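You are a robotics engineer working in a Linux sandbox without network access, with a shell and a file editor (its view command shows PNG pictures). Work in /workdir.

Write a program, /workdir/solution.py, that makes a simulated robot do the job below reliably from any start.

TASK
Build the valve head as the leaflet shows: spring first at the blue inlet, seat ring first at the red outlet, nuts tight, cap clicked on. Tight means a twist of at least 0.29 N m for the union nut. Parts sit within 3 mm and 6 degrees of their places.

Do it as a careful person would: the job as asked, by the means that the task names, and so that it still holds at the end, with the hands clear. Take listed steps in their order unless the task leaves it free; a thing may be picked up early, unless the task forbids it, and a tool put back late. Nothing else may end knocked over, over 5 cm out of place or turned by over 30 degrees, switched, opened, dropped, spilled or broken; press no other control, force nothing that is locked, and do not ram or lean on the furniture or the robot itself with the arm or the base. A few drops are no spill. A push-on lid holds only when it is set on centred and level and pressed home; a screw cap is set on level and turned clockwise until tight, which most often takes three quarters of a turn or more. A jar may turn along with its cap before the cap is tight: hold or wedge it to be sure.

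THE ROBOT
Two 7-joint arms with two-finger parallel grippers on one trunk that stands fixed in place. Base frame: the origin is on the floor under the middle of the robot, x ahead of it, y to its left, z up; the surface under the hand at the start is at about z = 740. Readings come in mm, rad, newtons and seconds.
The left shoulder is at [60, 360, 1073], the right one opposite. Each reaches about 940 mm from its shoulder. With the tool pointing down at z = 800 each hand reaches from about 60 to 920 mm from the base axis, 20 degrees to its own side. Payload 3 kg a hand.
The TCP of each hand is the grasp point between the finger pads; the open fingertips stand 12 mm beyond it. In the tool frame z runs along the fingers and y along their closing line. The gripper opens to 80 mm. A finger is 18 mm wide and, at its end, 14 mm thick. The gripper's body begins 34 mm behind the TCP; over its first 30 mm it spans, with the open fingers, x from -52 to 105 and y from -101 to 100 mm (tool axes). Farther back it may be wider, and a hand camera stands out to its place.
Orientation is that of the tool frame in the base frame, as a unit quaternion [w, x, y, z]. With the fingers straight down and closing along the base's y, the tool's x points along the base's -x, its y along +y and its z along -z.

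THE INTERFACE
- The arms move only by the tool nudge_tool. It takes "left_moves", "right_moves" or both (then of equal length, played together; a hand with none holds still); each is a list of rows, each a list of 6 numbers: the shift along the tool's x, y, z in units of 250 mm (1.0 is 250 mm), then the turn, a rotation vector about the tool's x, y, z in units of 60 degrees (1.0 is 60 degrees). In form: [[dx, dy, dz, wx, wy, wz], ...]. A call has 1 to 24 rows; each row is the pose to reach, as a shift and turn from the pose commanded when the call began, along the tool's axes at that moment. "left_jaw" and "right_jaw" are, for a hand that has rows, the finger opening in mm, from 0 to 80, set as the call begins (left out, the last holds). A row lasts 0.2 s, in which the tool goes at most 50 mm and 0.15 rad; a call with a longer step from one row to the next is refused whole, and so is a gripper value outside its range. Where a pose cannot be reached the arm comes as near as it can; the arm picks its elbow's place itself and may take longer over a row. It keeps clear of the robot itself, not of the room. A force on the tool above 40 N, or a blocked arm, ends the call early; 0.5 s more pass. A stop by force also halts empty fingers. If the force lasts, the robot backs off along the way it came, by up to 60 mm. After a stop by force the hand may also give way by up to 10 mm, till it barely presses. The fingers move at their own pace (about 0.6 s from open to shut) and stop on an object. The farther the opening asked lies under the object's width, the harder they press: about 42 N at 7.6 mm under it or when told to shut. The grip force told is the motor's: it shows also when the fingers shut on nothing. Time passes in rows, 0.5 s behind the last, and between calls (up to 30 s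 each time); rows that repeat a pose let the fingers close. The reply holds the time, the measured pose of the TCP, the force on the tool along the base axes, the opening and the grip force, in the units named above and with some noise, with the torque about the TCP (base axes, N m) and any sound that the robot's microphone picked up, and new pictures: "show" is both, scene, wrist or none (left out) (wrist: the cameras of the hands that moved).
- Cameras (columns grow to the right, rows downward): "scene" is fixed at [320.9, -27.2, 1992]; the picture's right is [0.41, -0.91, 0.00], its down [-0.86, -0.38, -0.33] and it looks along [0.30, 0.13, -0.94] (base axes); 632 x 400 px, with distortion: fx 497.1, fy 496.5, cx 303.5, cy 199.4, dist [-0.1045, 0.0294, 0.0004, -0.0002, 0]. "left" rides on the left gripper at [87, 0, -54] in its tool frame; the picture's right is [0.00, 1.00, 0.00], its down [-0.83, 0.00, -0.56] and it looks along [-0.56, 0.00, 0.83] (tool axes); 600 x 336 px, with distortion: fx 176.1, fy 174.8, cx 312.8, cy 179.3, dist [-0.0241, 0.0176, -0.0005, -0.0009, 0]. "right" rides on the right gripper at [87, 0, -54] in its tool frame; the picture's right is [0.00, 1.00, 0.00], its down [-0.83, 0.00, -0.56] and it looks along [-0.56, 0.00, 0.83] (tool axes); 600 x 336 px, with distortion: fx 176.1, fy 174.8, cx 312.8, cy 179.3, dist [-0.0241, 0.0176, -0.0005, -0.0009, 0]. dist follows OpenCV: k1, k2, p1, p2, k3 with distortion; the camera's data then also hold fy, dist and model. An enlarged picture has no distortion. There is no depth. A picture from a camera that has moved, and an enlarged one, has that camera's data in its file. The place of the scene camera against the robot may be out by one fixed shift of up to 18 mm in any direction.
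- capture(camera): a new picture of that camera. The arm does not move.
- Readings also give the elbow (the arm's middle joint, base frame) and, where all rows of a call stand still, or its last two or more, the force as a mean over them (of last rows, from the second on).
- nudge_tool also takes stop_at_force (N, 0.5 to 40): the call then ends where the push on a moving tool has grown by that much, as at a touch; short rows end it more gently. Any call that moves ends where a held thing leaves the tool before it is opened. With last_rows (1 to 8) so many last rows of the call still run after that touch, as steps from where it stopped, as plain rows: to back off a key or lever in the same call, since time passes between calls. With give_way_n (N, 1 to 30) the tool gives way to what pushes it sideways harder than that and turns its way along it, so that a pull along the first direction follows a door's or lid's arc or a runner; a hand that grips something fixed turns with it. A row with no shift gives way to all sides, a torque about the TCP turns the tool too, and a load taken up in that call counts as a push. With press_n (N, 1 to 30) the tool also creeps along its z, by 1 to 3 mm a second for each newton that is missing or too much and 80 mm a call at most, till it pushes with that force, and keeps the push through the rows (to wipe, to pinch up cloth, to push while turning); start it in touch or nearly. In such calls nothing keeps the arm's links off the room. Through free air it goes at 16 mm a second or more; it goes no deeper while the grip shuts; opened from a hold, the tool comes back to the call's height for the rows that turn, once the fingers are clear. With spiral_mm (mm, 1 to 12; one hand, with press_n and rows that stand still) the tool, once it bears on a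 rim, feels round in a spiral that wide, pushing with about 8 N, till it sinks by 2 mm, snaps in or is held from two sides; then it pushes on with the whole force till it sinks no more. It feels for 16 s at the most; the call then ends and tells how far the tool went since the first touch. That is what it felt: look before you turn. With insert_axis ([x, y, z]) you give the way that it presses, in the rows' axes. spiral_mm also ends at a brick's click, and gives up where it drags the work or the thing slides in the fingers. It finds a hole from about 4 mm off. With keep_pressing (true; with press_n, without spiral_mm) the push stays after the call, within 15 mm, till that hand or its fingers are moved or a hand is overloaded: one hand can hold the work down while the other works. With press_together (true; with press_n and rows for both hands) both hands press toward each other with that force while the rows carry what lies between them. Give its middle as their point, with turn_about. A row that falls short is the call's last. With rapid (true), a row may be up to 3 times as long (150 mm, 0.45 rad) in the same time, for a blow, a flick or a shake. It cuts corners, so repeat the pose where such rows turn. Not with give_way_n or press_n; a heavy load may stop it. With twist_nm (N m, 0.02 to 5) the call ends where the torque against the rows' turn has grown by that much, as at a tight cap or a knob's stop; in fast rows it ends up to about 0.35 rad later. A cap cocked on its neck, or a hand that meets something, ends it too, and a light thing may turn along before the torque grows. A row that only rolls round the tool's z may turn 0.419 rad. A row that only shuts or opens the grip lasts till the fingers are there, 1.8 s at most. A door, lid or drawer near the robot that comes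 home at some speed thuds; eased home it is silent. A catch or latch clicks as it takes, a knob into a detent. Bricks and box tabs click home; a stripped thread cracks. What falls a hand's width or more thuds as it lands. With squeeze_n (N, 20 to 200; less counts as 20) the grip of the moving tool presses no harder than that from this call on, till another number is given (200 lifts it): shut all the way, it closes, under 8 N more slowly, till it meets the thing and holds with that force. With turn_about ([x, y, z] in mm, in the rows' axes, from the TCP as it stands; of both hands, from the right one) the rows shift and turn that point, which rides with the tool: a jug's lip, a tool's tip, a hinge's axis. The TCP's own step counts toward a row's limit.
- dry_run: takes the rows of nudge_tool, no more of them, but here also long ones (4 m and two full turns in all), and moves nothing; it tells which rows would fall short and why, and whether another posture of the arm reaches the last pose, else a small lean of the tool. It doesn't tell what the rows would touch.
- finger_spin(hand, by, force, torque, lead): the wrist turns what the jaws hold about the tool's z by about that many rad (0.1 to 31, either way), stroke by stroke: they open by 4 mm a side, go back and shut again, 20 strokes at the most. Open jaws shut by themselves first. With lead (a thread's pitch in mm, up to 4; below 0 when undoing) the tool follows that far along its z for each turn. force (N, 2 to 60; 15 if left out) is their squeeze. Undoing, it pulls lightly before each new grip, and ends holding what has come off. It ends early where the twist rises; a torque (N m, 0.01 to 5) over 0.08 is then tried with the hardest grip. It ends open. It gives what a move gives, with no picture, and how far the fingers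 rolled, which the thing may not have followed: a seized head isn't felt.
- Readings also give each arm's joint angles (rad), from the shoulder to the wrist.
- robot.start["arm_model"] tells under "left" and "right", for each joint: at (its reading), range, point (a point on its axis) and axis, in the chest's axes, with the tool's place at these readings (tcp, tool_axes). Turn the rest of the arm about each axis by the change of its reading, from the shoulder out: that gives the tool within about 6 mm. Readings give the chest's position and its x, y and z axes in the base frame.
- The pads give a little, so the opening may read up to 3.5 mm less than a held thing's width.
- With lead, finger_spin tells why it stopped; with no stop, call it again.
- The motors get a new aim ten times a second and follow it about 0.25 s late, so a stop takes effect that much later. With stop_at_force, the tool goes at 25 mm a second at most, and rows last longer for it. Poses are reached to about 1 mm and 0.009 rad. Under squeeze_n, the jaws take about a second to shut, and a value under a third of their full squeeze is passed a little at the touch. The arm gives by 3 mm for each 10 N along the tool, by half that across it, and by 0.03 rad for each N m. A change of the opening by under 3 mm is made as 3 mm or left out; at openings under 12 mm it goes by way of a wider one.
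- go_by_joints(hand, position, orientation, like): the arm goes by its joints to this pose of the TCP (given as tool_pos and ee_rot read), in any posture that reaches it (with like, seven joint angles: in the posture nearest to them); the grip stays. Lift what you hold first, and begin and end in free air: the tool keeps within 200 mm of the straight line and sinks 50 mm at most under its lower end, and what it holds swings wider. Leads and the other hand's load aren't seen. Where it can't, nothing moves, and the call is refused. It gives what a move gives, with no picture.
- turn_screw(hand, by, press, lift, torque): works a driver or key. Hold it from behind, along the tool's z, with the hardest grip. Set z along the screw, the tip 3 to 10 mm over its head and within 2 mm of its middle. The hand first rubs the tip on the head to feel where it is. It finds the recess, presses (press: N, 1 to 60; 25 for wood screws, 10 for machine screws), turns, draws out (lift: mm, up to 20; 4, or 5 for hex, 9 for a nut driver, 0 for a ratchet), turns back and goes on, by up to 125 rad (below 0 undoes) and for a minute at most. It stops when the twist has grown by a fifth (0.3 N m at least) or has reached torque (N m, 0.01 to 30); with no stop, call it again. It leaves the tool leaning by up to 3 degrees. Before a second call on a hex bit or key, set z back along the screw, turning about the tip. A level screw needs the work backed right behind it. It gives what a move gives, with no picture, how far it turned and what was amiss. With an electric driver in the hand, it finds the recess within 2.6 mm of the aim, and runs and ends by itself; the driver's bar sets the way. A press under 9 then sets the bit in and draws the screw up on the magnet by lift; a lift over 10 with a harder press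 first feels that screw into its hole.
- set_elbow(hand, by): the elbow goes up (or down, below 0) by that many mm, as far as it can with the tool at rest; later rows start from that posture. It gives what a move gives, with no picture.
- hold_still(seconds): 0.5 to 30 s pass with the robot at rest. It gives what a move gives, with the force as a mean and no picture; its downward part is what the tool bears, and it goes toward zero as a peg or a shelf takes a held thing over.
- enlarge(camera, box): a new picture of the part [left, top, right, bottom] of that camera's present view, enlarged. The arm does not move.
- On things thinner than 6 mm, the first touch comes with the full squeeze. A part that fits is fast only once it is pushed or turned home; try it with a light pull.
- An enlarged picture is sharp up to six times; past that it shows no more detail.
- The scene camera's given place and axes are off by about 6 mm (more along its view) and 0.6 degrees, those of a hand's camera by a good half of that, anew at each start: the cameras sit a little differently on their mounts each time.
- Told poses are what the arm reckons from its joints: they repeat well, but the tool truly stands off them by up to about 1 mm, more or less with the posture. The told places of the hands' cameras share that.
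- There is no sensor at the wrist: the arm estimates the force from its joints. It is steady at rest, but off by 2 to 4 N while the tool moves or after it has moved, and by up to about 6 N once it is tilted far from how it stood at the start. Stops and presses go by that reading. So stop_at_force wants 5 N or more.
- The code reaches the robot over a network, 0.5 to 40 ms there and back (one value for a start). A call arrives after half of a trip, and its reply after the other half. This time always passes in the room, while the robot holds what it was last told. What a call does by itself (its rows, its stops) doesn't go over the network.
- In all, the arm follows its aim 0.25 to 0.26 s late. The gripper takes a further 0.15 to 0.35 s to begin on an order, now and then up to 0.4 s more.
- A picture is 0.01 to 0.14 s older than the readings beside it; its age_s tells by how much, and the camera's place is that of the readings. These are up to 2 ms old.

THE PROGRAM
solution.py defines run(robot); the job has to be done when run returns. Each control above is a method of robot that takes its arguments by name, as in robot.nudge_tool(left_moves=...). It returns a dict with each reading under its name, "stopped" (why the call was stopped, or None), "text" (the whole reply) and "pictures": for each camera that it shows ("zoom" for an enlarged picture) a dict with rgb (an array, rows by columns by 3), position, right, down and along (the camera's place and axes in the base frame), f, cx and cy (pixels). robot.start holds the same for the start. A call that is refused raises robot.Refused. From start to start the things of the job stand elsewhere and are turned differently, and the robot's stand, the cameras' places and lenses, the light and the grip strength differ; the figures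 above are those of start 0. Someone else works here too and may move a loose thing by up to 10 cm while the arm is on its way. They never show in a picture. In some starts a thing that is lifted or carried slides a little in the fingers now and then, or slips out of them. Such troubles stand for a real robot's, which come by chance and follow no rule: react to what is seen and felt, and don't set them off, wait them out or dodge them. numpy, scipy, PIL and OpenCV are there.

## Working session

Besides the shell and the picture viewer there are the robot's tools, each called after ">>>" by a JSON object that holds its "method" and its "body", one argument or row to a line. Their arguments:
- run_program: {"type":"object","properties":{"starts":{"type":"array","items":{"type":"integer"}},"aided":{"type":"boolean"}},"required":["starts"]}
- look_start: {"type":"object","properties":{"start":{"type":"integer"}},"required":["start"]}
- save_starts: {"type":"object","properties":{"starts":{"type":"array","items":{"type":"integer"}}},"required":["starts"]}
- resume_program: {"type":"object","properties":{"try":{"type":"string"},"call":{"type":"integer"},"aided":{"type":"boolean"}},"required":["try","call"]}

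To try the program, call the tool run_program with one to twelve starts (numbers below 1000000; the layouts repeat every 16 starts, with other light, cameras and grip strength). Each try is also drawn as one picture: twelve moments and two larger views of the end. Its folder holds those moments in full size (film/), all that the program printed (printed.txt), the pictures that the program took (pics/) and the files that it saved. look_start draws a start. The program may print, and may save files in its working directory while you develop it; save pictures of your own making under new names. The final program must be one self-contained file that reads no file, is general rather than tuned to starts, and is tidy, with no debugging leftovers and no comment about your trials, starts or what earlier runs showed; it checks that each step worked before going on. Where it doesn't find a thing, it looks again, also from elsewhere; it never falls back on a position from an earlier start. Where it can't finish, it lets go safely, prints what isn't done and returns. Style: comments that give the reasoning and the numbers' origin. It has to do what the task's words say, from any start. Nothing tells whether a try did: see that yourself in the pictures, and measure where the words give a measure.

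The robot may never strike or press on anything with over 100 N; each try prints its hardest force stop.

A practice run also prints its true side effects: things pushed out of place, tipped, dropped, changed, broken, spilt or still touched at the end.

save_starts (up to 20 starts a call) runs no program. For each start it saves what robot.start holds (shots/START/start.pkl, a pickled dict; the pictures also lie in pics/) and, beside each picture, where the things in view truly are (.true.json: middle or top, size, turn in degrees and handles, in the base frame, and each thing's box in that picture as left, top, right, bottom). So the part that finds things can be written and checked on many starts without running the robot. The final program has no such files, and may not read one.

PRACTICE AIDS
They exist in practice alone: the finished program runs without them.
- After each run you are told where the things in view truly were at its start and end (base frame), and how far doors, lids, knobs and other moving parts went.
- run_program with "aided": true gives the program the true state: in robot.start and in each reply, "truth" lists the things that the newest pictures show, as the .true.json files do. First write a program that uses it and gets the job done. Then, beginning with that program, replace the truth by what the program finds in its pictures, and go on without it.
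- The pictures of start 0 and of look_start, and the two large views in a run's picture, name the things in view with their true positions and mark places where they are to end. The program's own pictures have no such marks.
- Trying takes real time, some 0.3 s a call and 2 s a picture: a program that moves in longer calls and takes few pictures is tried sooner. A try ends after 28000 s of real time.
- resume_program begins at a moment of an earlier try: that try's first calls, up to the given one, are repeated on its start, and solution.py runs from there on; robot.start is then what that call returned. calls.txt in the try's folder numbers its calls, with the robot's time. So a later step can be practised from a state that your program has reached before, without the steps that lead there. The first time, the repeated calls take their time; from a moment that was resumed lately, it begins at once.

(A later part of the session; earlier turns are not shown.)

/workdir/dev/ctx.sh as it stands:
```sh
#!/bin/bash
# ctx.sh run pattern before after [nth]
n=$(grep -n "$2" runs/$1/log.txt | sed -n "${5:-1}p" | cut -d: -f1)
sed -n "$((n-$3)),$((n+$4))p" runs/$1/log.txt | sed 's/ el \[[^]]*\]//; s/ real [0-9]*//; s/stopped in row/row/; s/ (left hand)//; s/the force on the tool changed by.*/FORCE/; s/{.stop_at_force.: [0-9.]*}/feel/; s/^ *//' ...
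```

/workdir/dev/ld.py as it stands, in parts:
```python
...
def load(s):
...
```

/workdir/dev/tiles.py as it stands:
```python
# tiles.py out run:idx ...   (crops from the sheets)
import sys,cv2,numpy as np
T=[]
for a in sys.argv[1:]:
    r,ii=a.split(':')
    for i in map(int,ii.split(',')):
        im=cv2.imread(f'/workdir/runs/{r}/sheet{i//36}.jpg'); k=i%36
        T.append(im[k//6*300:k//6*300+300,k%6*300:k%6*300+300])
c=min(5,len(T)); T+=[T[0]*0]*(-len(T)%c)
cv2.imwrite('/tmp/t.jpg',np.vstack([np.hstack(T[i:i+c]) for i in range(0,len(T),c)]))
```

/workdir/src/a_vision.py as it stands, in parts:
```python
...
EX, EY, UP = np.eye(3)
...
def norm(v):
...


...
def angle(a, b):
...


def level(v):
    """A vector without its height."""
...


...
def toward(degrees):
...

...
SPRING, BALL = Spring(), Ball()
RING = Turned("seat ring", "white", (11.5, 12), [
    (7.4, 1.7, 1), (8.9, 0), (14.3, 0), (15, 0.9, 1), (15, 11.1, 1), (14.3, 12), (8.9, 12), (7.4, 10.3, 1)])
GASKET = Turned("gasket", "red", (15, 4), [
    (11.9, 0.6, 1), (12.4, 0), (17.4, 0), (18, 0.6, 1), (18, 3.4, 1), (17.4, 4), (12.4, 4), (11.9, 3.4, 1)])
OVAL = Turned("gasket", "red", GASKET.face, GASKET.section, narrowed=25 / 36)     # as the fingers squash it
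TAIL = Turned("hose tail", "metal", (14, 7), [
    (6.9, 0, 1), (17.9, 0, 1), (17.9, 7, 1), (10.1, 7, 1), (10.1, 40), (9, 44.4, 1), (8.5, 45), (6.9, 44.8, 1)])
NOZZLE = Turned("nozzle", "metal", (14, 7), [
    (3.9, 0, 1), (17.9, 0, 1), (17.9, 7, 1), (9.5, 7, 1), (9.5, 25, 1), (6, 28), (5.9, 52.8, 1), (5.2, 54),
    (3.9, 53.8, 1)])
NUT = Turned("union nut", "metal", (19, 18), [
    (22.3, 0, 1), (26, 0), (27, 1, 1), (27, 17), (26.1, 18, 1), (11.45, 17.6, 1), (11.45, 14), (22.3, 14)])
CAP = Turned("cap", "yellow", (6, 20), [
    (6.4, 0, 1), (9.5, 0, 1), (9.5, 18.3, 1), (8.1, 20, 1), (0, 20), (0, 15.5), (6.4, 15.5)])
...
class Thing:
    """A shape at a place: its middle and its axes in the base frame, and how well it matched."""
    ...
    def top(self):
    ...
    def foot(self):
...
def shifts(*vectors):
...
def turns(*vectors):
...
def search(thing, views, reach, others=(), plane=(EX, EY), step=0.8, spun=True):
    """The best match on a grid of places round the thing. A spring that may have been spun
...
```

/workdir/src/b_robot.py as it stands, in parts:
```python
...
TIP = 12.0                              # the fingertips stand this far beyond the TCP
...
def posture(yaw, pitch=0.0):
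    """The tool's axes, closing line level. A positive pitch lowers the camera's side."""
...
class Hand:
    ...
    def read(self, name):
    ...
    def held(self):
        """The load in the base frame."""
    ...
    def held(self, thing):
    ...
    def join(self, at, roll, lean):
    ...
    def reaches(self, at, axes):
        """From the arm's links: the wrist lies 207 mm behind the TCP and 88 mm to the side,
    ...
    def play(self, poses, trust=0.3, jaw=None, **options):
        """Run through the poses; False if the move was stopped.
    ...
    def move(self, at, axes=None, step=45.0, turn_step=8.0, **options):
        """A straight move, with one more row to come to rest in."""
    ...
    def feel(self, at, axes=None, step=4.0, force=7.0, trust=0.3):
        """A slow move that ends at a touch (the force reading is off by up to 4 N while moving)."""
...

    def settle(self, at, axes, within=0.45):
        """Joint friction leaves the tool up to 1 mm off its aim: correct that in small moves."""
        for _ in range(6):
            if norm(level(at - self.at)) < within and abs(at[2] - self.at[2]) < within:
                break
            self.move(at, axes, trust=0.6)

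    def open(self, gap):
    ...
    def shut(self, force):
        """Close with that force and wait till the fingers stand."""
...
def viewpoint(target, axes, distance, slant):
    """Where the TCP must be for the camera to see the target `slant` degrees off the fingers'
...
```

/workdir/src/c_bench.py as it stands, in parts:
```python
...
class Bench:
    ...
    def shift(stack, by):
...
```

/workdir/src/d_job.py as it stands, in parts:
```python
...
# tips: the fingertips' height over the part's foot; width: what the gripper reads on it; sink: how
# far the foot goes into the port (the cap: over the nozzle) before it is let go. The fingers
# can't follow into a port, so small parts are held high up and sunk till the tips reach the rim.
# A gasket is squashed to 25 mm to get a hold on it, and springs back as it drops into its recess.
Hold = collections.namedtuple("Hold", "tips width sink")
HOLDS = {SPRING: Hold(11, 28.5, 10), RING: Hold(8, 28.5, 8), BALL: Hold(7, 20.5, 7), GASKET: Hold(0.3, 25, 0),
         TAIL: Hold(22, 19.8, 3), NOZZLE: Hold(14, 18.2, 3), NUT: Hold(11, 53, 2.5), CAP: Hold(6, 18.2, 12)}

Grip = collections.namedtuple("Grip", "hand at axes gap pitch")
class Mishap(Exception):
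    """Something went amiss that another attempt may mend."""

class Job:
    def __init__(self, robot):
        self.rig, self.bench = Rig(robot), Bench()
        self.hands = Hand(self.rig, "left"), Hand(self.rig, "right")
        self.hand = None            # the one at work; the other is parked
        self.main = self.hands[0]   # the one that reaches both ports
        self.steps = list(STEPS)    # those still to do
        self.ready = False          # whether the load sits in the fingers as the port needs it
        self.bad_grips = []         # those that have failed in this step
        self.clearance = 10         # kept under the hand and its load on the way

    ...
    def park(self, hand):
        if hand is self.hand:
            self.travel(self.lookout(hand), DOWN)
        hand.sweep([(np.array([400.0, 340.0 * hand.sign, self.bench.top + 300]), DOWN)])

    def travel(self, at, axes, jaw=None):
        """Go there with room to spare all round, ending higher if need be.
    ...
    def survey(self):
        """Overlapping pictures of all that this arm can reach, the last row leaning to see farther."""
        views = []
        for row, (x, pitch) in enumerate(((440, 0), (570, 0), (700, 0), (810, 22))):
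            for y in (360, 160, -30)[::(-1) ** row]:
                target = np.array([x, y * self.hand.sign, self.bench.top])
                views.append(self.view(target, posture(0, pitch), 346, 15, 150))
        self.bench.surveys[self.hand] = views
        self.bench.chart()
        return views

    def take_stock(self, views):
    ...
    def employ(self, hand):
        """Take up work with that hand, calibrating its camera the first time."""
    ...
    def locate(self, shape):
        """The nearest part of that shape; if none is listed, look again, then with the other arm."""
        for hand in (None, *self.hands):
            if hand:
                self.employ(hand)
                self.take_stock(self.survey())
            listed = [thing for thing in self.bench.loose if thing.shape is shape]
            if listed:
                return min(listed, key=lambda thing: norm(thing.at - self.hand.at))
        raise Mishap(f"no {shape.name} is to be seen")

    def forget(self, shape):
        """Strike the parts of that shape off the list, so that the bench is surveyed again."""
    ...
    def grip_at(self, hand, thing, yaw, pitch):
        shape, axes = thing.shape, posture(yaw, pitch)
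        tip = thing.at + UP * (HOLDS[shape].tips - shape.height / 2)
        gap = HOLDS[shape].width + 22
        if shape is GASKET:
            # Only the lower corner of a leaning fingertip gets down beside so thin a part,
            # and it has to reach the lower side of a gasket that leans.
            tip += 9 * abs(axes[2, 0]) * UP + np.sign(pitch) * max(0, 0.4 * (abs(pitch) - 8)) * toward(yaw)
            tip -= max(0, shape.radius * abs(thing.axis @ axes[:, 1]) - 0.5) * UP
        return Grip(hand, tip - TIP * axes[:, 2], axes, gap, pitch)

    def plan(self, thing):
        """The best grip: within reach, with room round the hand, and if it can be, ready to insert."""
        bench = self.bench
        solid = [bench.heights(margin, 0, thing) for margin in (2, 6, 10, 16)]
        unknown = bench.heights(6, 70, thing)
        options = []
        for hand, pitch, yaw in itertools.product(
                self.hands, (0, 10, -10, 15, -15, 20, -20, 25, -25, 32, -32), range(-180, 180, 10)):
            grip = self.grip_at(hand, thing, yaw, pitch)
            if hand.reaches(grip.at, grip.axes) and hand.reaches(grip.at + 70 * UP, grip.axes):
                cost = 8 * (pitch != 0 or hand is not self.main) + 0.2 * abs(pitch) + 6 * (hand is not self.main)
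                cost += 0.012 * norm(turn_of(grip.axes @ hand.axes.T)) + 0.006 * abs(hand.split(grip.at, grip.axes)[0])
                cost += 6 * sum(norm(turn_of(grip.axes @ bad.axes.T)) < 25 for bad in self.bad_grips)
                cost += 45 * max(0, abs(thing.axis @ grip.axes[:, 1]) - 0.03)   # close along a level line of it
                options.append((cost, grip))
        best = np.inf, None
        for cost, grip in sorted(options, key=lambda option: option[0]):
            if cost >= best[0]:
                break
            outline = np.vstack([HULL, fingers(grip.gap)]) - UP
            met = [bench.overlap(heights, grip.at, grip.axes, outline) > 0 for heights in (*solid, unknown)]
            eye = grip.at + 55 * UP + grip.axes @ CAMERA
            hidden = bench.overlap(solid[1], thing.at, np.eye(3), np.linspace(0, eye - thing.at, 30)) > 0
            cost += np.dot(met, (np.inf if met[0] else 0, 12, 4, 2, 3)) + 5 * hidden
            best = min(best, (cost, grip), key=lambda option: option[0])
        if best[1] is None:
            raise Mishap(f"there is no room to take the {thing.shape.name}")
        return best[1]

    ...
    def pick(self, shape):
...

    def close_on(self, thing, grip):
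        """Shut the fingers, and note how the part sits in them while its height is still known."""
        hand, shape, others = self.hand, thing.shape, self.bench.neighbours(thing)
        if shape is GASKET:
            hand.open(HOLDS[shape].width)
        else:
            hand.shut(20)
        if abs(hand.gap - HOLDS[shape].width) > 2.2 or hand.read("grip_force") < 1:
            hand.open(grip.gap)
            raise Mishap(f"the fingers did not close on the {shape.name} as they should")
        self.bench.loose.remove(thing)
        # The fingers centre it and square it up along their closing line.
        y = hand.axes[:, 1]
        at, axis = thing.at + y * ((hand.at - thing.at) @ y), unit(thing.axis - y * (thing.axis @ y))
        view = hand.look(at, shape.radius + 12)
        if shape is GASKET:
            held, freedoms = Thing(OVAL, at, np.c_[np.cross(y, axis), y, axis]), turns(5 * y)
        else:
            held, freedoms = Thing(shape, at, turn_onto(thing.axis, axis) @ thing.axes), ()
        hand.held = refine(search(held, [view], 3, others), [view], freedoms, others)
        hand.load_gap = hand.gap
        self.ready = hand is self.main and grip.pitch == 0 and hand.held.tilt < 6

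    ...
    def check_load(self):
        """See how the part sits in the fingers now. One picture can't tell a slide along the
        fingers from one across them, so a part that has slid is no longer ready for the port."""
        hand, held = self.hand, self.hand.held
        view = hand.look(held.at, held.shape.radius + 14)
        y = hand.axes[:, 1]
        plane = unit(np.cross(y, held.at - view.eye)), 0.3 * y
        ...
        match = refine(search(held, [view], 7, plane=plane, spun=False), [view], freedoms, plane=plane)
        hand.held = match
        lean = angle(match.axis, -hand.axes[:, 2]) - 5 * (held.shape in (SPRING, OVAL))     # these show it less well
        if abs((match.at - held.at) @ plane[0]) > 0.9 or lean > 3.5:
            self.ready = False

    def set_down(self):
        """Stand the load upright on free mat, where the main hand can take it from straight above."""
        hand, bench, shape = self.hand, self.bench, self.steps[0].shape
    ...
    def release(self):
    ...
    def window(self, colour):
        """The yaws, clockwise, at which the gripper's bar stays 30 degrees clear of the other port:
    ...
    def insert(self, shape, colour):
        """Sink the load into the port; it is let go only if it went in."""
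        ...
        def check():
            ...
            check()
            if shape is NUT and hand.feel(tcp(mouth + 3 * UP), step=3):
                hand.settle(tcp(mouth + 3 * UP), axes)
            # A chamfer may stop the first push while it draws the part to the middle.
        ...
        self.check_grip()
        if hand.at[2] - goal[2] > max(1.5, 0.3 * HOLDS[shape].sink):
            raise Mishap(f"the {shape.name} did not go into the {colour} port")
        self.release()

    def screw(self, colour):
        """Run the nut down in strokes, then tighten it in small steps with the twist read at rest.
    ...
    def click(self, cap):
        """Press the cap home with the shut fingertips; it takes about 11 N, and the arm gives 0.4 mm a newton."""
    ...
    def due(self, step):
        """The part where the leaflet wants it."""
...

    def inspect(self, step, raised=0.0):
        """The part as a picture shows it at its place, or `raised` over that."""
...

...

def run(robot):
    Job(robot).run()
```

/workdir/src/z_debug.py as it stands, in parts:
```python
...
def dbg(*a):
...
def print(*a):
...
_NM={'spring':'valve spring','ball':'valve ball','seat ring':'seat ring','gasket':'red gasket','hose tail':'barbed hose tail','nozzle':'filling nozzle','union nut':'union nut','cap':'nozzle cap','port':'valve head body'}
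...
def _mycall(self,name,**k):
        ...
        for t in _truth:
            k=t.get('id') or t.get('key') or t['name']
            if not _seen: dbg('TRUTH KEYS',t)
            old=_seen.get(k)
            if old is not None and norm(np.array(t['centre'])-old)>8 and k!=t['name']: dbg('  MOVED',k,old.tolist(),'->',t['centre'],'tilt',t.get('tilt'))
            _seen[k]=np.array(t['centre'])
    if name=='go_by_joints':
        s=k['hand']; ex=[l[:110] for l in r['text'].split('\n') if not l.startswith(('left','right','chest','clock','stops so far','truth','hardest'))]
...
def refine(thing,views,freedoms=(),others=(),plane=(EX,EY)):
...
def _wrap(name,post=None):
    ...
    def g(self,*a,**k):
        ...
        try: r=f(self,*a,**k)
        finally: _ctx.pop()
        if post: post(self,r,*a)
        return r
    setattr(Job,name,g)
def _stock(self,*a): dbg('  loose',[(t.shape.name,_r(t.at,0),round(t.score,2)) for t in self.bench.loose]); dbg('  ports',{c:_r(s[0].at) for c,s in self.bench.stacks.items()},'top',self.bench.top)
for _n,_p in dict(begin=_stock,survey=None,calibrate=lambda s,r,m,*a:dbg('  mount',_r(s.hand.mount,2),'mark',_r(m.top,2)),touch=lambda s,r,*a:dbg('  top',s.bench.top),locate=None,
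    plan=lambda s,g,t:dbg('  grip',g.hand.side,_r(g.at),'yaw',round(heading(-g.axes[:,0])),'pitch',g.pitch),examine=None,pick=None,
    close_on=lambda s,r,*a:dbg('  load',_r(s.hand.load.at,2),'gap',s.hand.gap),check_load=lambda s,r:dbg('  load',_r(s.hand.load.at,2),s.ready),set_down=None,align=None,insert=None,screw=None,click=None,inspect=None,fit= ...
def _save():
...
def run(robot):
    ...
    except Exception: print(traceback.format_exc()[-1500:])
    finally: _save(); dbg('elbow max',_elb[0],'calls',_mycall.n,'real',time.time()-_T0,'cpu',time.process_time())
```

```bash
cd /workdir && python dev/tiles.py 024_start1:39,85,64,67,68 024_start3:76 024_start5:39,83,65,67 024_start2:65,67 024_start1:73 024_start5:33,48; dev/ctx.sh 024_start5 "fit#39" 17 0; dev/ctx.sh 024_start5 "PRINT the fingers did not close on the gasket" 7 0
```

```text
load [-0.78, 0.4, 13.63] True
fit#37 [align] port at [600.9, -29.1, 773.0] tilt 0.0 score 0.74 col 0.00 
mv l t=157.4 n=2  p=[601.7, -28.3, 868.3] gap 28.8/18.2 F [-0.4, -1.9, -1.0] Tz 0.0 
mv l t=159.8 n=9 feel p=[602.3, -28.0, 828.1] gap 28.8/17.9 F [0.8, -0.7, 0.9] Tz 0.01 
mv l t=160.7 n=2  p=[601.8, -29.4, 828.2] gap 28.8/18.1 F [0.4, -0.4, 0.7] Tz 0.09 
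mv l t=161.7 n=2  p=[602.2, -28.0, 829.3] gap 28.8/17.9 F [0.2, -0.4, 0.1] Tz -0.02 
mv l t=162.6 n=2  p=[601.7, -29.3, 828.0] gap 28.8/17.9 F [0.2, -0.2, 0.4] Tz 0.02 
mv l t=163.5 n=2  p=[602.5, -28.3, 829.3] gap 28.8/18.6 F [-0.2, -0.4, -0.6] Tz -0.02 
mv l t=164.5 n=2  p=[600.5, -28.8, 828.1] gap 28.8/18.6 F [-0.6, 0.2, 0.5] Tz -0.08 
mv l t=165.4 n=2  p=[602.2, -28.2, 829.0] gap 28.8/17.9 F [-1.1, -0.3, 0.7] Tz 0.05 
fit#38 [check_load] seat ring at [601.6, -29.0, 815.4] tilt 2.0 score 0.66 col 0.19 | err [-1.4, -1.0, -0.6] tilt 0
load [-0.79, 0.68, 13.61] True
mv l t=167.4 n=7 feel p=[601.6, -28.6, 818.2] gap 28.8/18.4 F [-0.8, -0.2, 1.0] Tz 0.03 
mv l t=168.6 n=2 {'left_jaw': 37.8} p=[601.6, -28.6, 818.2] gap 37.8/0.1 F [-0.6, -0.3, 1.1] Tz 0.03 
mv l t=169.9 n=4  p=[601.8, -28.2, 832.1] gap 37.8/0.0 F [-1.2, -0.1, -1.0] Tz -0.06 
> inspect ['seat ring red'] call 123
mv l t=172.1 n=8  p=[524.2, -46.1, 876.5] gap 37.8/0.1 F [0.4, 0.8, 1.2] Tz 0.03 
fit#39 [inspect] seat ring at [601.3, -28.6, 769.8] tilt 2.7 score 0.70 col 0.00 | err [0.3, 0.4, -1.2] tilt 9
mv l t=338.5 n=14 feel p=[722.6, 50.9, 770.3] gap 46.9/0.1 F [0.3, 1.0, -0.7] Tz 0.06 
mv l t=340.0 n=5 feel p=[722.5, 50.6, 763.1] gap 46.9/0.1 F [0.3, 1.1, -0.3] Tz 0.0 
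> close_on [] call 247
mv l t=342.2 n=2 {'left_jaw': 25.0} p=[722.7, 46.9, 763.2] gap 32.9/16.8 F [5.1, -7.6, -3.7] Tz 0.3 
mv l t=343.6 n=2 {'left_jaw': 25.0} p=[722.5, 46.3, 763.3] gap 31.8/16.5 F [1.2, -8.0, -0.6] Tz 0.3 
mv l t=345.1 n=2 {'left_jaw': 25.0} p=[722.2, 45.8, 763.3] gap 31.0/16.8 F [2.8, -8.8, -2.1] Tz 0.38 
mv l t=347.2 n=2 {'left_jaw': 47.0} p=[721.7, 43.9, 764.0] gap 46.6/0.1 F [-0.8, 0.7, 0.0] Tz -0.01 
PRINT the fingers did not close on the gasket as they should; trying again
```

View /tmp/t.jpg

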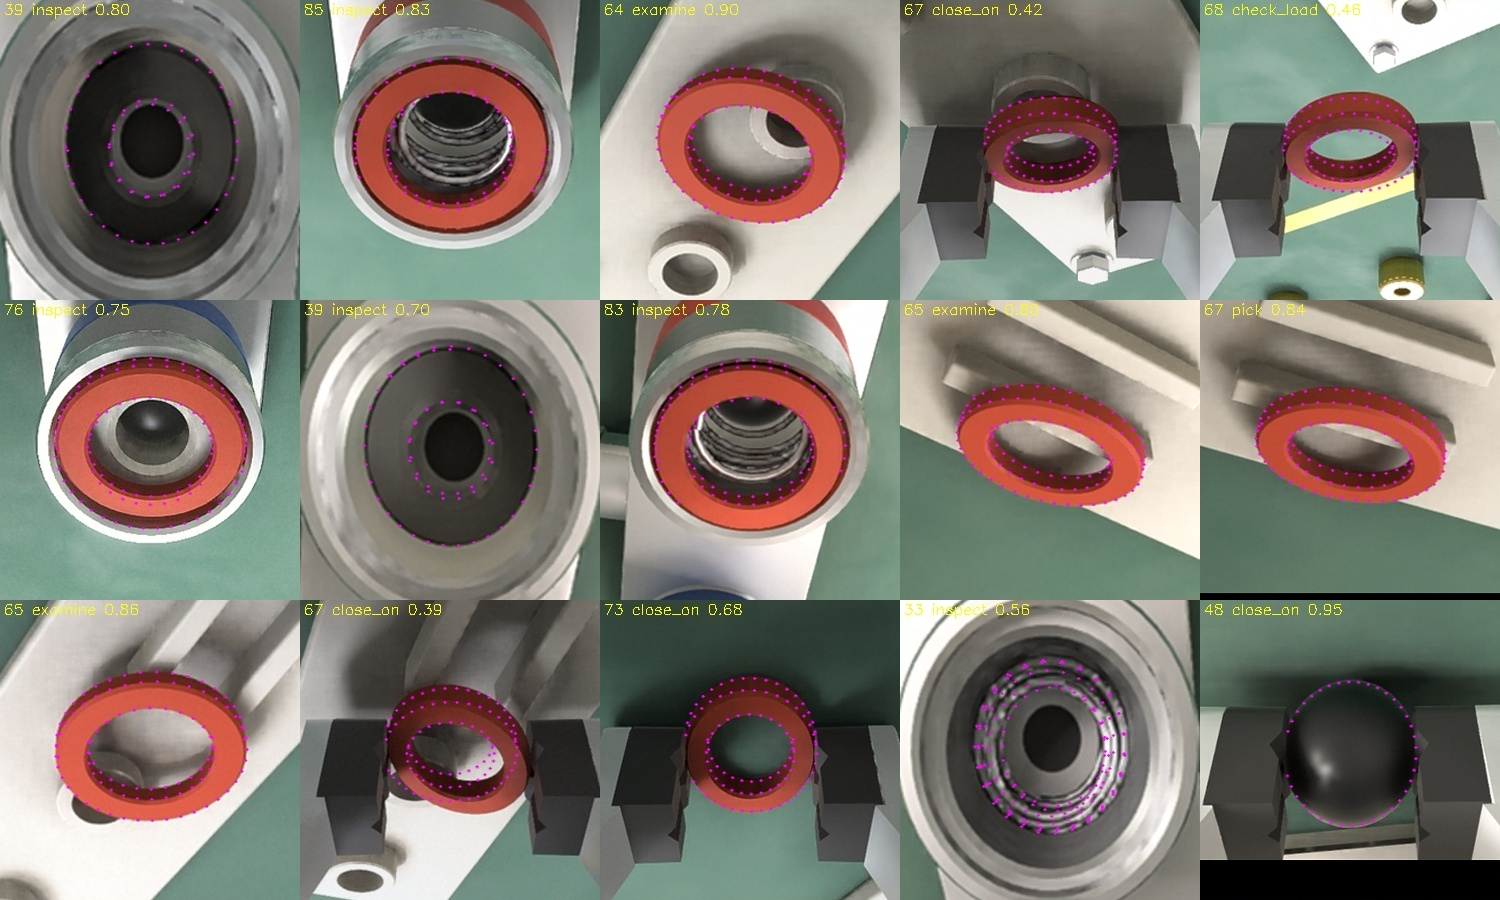

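```bash
cd /workdir && python - <<'E'
import pickle,re,numpy as np
rec=pickle.load(open('runs/024_start5/rec.pkl','rb'))
for i,r in enumerate(rec):
    if r['ctx']=='inspect' and i<66: print(i,r['shape'],r['truth']['centre'],r['truth']['tilt'])
E
grep -h "grip left\|grip right" runs/024_start5/log.txt | sed -n 13,18p; grep -h "\[close_on\]\|\[examine\]\|\[check_load\]\|\[align\]" runs/024_start*/log.txt | awk '{c=$2; sub(/.*\] /,"",$0)} 1' >/dev/null; python - <<'E'
import re,glob,collections,numpy as np
d=collections.defaultdict(list)
for f in glob.glob('/workdir/runs/024_start*/log.txt'):
    for l in open(f):
        m=re.search(r'fit#\d+ \[(\w+)\] (.*?) at .* score ([\d.]+)',l)
        if m and m[1] in('examine','close_on','check_load','align'): d[m[1],m[2]].append(float(m[3]))
for k in sorted(d): v=np.sort(d[k]); print(k,len(v),v[:3],np.median(v))
E
dev/ctx.sh 024_start3 "PRINT the red port is no longer" 42 0 | grep -v "^mv" | head
```

```text
33 spring [510.0, -33.0, 764.0] 0
39 seat ring [601.0, -29.0, 771.0] 9
45 ball [510.0, -33.0, 781.0] 4
52 ball [601.0, -29.0, 773.0] 62
58 seat ring [510.0, -33.0, 793.0] 1
64 spring [602.0, -29.0, 789.0] 3
  grip left [723.0, 51.0, 763.3] yaw -150 pitch 0
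  grip left [722.8, 51.2, 763.7] yaw -160 pitch 0
  grip left [722.6, 51.1, 763.7] yaw 20 pitch 0
  grip left [731.4, 47.4, 766.5] yaw -30 pitch 0
  grip left [738.0, 111.0, 763.3] yaw -10 pitch 0
  grip left [736.1, 111.8, 767.2] yaw -60 pitch 0
('align', 'nozzle') 1 [0.76] 0.76
('align', 'port') 70 [0.04 0.09 0.13] 0.715
('align', 'union nut') 1 [0.67] 0.67
('check_load', 'ball') 18 [0.8  0.81 0.82] 0.92
('check_load', 'cap') 2 [0.73 0.78] 0.755
('check_load', 'gasket') 18 [0.46 0.51 0.55] 0.645
('check_load', 'hose tail') 36 [0.58 0.58 0.59] 0.66
('check_load', 'nozzle') 16 [0.64 0.65 0.67] 0.685
('check_load', 'seat ring') 16 [0.65 0.65 0.66] 0.71
('check_load', 'spring') 16 [0.48 0.49 0.51] 0.535
('check_load', 'union nut') 19 [0.65 0.65 0.66] 0.71
('close_on', 'ball') 9 [0.91 0.91 0.92] 0.94
('close_on', 'cap') 1 [0.83] 0.83
('close_on', 'gasket') 11 [0.39 0.42 0.68] 0.79
('close_on', 'hose tail') 4 [0.65 0.65 0.73] 0.69
('close_on', 'nozzle') 3 [0.72 0.81 0.84] 0.81
('close_on', 'seat ring') 8 [0.76 0.77 0.79] 0.8
('close_on', 'spring') 8 [0.5  0.52 0.53] 0.5549999999999999
('close_on', 'union nut') 7 [0.68 0.73 0.75] 0.76
('examine', 'ball') 9 [0.92 0.93 0.94] 0.95
('examine', 'cap') 1 [0.91] 0.91
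('examine', 'gasket') 27 [0.8  0.82 0.82] 0.89
('examine', 'hose tail') 4 [0.67 0.69 0.71] 0.7
('examine', 'nozzle') 5 [0.01 0.81 0.83] 0.83
('examine', 'seat ring') 8 [0.88 0.89 0.89] 0.9
('examine', 'spring') 8 [0.6  0.61 0.62] 0.625
('examine', 'union nut') 8 [0.59 0.61 0.64] 0.69
PRINT the red port is no longer where it was; trying again
```

```bash
cd /workdir && python - <<'E'
p='src/d_job.py'; s=open(p).read()
def rep(a,b,n=1):
    global s
    assert s.count(a)>=1,a
    s=s.replace(a,b,n)
rep('''# far the foot goes into the port (the cap: over the nozzle) before it is let go. The fingers
# can't follow into a port, so small parts are held high up and sunk till the tips reach the rim.
''','''# far the foot goes into the port (the cap: over the nozzle) before it is let go; slack: by how
# much it may stop short of that. The fingers can't follow into a port, so small parts are held
# high up and sunk till the tips reach the rim. The flanges and the nut come to rest 2 mm in.
''')
rep('''Hold = collections.namedtuple("Hold", "tips width sink")
HOLDS = {SPRING: Hold(11, 28.5, 10), RING: Hold(8, 28.5, 8), BALL: Hold(7, 20.5, 7), GASKET: Hold(0.3, 25, 0),
         TAIL: Hold(22, 19.8, 3), NOZZLE: Hold(14, 18.2, 3), NUT: Hold(11, 53, 2.5), CAP: Hold(6, 18.2, 12)}
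''','''Hold = collections.namedtuple("Hold", "tips width sink slack")
HOLDS = {SPRING: Hold(11, 28.5, 10, 3), RING: Hold(8, 28.5, 8, 2.5), BALL: Hold(7, 20.5, 7, 3),
         GASKET: Hold(0.7, 25, 0, 2), TAIL: Hold(22, 19.8, 3, 3.8), NOZZLE: Hold(14, 18.2, 3, 3.8),
         NUT: Hold(11, 53, 2.5, 4), CAP: Hold(6, 18.2, 12, 4)}
''')
rep('''        self.bad_grips = []         # those''','''        self.delivered = False      # whether this step's part may be in the port by now
        self.looks = 0              # how many surveys have been made
        self.bad_grips = []         # those''')
rep("np.array([400.0, 340.0 * hand.sign, self.bench.top + 300])","np.array([400.0, 340.0 * hand.sign - 40, self.bench.top + 300])")
rep('''        """Overlapping pictures of all that this arm can reach, the last row leaning to see farther."""
        views = []
        for row, (x, pitch) in enumerate(((440, 0), (570, 0), (700, 0), (810, 22))):
            for y in (360, 160, -30)[::(-1) ** row]:
                target = np.array([x, y * self.hand.sign, self.bench.top])
''','''        """Overlapping pictures of all that this arm can reach, the last row leaning to see farther.
        Each survey is taken from places a little aside from those of the one before."""
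        views, aside = [], 25 * (toward(100 * self.looks) - EX)
        self.looks += 1
        for row, (x, pitch) in enumerate(((440, 0), (570, 0), (700, 0), (810, 22))):
            for y in (360 if row else 310, 160, -30)[::(-1) ** row]:
                target = np.array([x, y * self.hand.sign, self.bench.top]) + aside
''')
rep('''        for hand in (None, *self.hands):
            if hand:
                self.employ(hand)
                self.take_stock(self.survey())
            listed = [thing for thing in self.bench.loose if thing.shape is shape]
            if listed:
                return min(listed, key=lambda thing: norm(thing.at - self.hand.at))
        raise Mishap(f"no {shape.name} is to be seen")
''','''        for hand in (None, self.main, *self.hands[::-1], *self.hands[::-1]):
            if hand:
                self.employ(hand)
                self.take_stock(self.survey())
            listed = [thing for thing in self.bench.loose if thing.shape is shape]
            if listed:
                return min(listed, key=lambda thing: norm(thing.at - self.hand.at))
        raise Failure(f"no {shape.name} is to be seen")
''')
rep('''class Job:
''','''class Failure(Exception):
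    """The job can't be finished."""


class Job:
''')
rep('''                cost = 8 * (pitch != 0 or hand is not self.main) + 0.2 * abs(pitch) + 6 * (hand is not self.main)
''','''                direct = pitch == 0 and hand is self.main and thing.tilt < 6
                cost = 8 * (not direct) + 0.2 * abs(pitch) + 6 * (hand is not self.main)
''')
rep('''        if shape is GASKET:
            hand.open(HOLDS[shape].width)
        else:
            hand.shut(20)
        if abs(hand.gap - HOLDS[shape].width) > 2.2 or hand.read("grip_force") < 1:
''','''        if shape is GASKET:
            self.squash(grip)
        else:
            hand.shut(20)
        if abs(hand.gap - HOLDS[shape].width) > 2.2 or hand.read("grip_force") < 1:
''')
rep('''    def close_on(self, thing, grip):''','''    def squash(self, grip):
        """Close on a gasket, which takes 2.5 N. A finger that meets the rack takes more: then try higher."""
        hand = self.hand
        for _ in range(3):
            at = hand.at
            hand.play([hand.aim] * 2, trust=0, jaw=HOLDS[GASKET].width, squeeze_n=20)
            if hand.read("grip_force") < 4 and norm(hand.at - at) < 1.5:
                return
            hand.open(grip.gap)
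            hand.move(at + 1.3 * UP)
        raise Mishap("the rack is in the way of the fingers")

    def close_on(self, thing, grip):''')
rep('''        hand.held = match
        lean = angle(match.axis, -hand.axes[:, 2]) - 5 * (held.shape in (SPRING, OVAL))     # these show it less well
        if abs((match.at - held.at) @ plane[0]) > 0.9 or lean > 3.5:
            self.ready = False
''','''        lean = angle(match.axis, -hand.axes[:, 2]) - 5 * (held.shape in (SPRING, OVAL))     # these show it less well
        if abs((match.at - held.at) @ plane[0]) > (3 if held.shape is BALL else 1.1) or lean > 3.5:
            hand.held, self.ready = match, False
        else:
            hand.held = Thing(held.shape, held.at + y * ((match.at - held.at) @ y) / 2, held.axes)
''')
rep('''            check()
            if shape is NUT and hand.feel''','''            check()
            self.delivered = True
            if shape is NUT and hand.feel''')
rep('''        if hand.at[2] - goal[2] > max(1.5, 0.3 * HOLDS[shape].sink):
            raise Mishap(f"the {shape.name} did not go into the {colour} port")
        self.release()
''','''        if hand.at[2] - goal[2] > HOLDS[shape].slack:
            raise Mishap(f"the {shape.name} did not go into the {colour} port")
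        if shape is GASKET:
            hand.settle(goal, axes)
        self.release()
''')
a=s.index('    def inspect(self'); b=s.index('def run(robot)')
s=s[:a]+'''    def inspect(self, step, raised=(0,), turned=0):
        """The part as a picture shows it at its place, or by one of the `raised` heights over that.
        The port's place is put right from the same picture. Parts in the port are seen from above."""
        stack, yaws = self.bench.stacks[step.colour], self.window(step.colour)
        inside = self.due(step).top[2] < stack[0].top[2]
        poses = [(posture(yaws[len(yaws) // 2] + turned + more), 125, 4 if inside else 30)
                 for more in (0, 45, -45, 90, -90, 135, -135, 180)]
        target = stack[0].top if inside else self.due(step).at
        pose = next((p for p in poses if self.hand.reaches(viewpoint(target, *p), p[0])), poses[0])
        view = self.view(target, *pose, 38)
        if inside:
            port = refine(search(stack[0], [view], 4), [view])
            self.bench.shift(stack, (port.at - stack[0].at) * (port.score > 0.45))
        freedoms = [] if inside else shifts(2 * UP) + turns(3 * EX, 3 * EY)
        matches = [search(Thing(step.shape, self.due(step).at + UP * height), [view], 5, stack) for height in raised]
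        return max((refine(match, [view], freedoms, stack) for match in matches),
                   key=lambda match: match.score - 0.004 * match.at[2])

    def prod(self, step):
        """Push down a spring or ring that hangs in the bore, with one finger in and one outside.
        The finger widens toward its root, and fits down to 22 mm under the rim."""
        port, yaws = self.bench.stacks[step.colour][0], self.window(step.colour)
        axes = posture(yaws[len(yaws) // 2])
        over = port.top + 19.5 * axes[:, 1] + UP * (TIP + 5)
        self.travel(over + 10 * UP, axes, jaw=22)
        self.hand.settle(over, axes)
        self.hand.feel(level(over) + UP * (TIP + max(self.due(step).top[2], port.top[2] - 22)), step=3)
        self.hand.move(over, step=5)

    def centre(self, gasket, colour):
        """Push a gasket that rides on the rim into its recess, by closing to its width just over the rim."""
        hand, port = self.hand, self.bench.stacks[colour][0]
        at = port.top + UP * (TIP + 0.8)
        options = [posture(yaw) for yaw in range(-180, 180, 10) if hand.reaches(at, posture(yaw))]
        axes = max(options, key=lambda axes: abs(axes[:, 1] @ (gasket.at - port.at)))
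        self.travel(at + 10 * UP, axes, jaw=56)
        hand.feel(at, step=2)
        hand.settle(at, axes)
        hand.open(34)
        hand.open(46)
        hand.move(at + 14 * UP, step=5)

    def confirm(self, step):
        """See that the part lies in the port as it should, and help it there if it doesn't."""
        shape, colour, _ = step
        port = self.bench.stacks[colour][0]
        raised = {SPRING: (0, 10, 20, 30, 40), RING: (0, 10, 20, 30, 40), NUT: (0, 6)}.get(shape, (0,))
        raised = [height for height in raised if self.due(step).foot[2] + height < port.top[2] + 2 or not height]
        for turned in (0, 60, -60, 0):
            seen = self.inspect(step, raised, turned)
            off = seen.at - self.due(step).at
            if seen.score < 0.4:
                continue
            if shape in (SPRING, RING) and off[2] > 15:
                self.prod(step)
            elif shape is GASKET and norm(off) > 1.2:
                self.centre(seen, colour)
            elif shape.colour not in ("metal", "yellow") or (seen.tilt < 3 and norm(level(seen.foot - port.at)) < 2.2):
                return
        self.delivered = False
        if seen.score > 0.4 and shape in (TAIL, NOZZLE, NUT, CAP):
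            self.bench.loose.append(seen)
            raise Mishap(f"the {shape.name} sits askew on the {colour} port")
        if seen.score > 0.4:
            raise Failure(f"the {shape.name} is stuck in the {colour} port")
        self.forget(shape)
        raise Mishap(f"the {shape.name} is not in the {colour} port")

    def fit(self, step):
        """One step of the leaflet, with fresh attempts for as long as they may help."""
        shape, colour, _ = step
        self.bad_grips, self.rig.heard, self.clearance, self.delivered = [], "", 10, False
        for _ in range(16):
            try:
                if not (self.hand.load or self.delivered):
                    self.pick(shape)
                if self.hand.load:
                    self.delivered = False
                    if not self.ready:
                        self.set_down()
                        continue
                    self.insert(shape, colour)
                self.confirm(step)
                if shape is NUT:
                    self.screw(colour)
                    if self.inspect(step, (0, 6)).at[2] > self.due(step).at[2] + 3:
                        raise Failure(f"the {colour} nut has jammed on its way down")
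                if shape is CAP:
                    self.click(self.due(step))
                    self.confirm(step)
                self.bench.stacks[colour].append(self.due(step))
                return
            except Mishap as mishap:
                print(f"Trying again: {mishap}.")
        raise Failure(f"the {shape.name} could not be fitted to the {colour} port")

    def attempt(self, action, times):
        """Do that, trying again after a mishap; False if it never went well."""
        for _ in range(times):
            try:
                action()
                return True
            except Mishap as mishap:
                print(f"Trying again: {mishap}.")
        return False

    def withdraw(self):
        """Put down what is still held, and take the hand away."""
        if self.hand.load:
            self.set_down()
        self.park(self.hand)

    def run(self):
        try:
            if not self.attempt(self.begin, 3):
                raise Failure("the work could not be begun")
            while self.steps:
                self.fit(self.steps[0])
                self.steps.pop(0)
            print("The valve head is built.")
        except Failure as failure:
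            print(f"Giving up: {failure}. Not done:",
                  ", ".join(f"{shape.name} at the {colour} port" for shape, colour, _ in self.steps))
        self.attempt(self.withdraw, 3)


'''+s[b:]
open(p,'w').write(s)

p='src/b_robot.py'; s=open(p).read()
rep('''    def settle(self, at, axes, within=0.45):''','''    def settle(self, at, axes, within=0.6):''')
rep('''        for _ in range(6):
            if norm(level(at - self.at)) < within and abs(at[2] - self.at[2]) < within:''','''        for _ in range(5):
            if norm(level(at - self.at)) < within and abs(at[2] - self.at[2]) < 1:''')
open(p,'w').write(s)

p='src/z_debug.py'; s=open(p).read()
rep("inspect=None,","inspect=None,confirm=None,prod=None,centre=None,")
rep("""            k=t.get('id') or t.get('key') or t['name']
            if not _seen: dbg('TRUTH KEYS',t)
            old=_seen.get(k)
            if old is not None and norm(np.array(t['centre'])-old)>8 and k!=t['name']: dbg('  MOVED',k,old.tolist(),'->',t['centre'],'tilt',t.get('tilt'))
            _seen[k]=np.array(t['centre'])
""","""            if t['name'] in _NM.values() and t['name']!='valve ball' and 8<t['tilt']<172:
                k=(t['name'],tuple(t['centre']))
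                if k not in _seen: dbg('  TILTED',k,t['tilt'])
                _seen[k]=1
""")
rep("    finally: _save();","""    finally:
        try:
            if _truth and not _job.steps:
                h=_job.hand; c=np.mean([s[0].top for s in _job.bench.stacks.values()],axis=0); _job.view(c,posture(0),250,10,100)
                builtins.print('FINAL',[(t['name'][-6:],int(t['centre'][2]),t['tilt']) for t in _truth if norm(level(c-t['centre']))<60]); _job.park(h)
        except Exception as e: print(e)
        _save();""")
open(p,'w').write(s)
E
./mk.sh
```

```text
1503 solution.py
```

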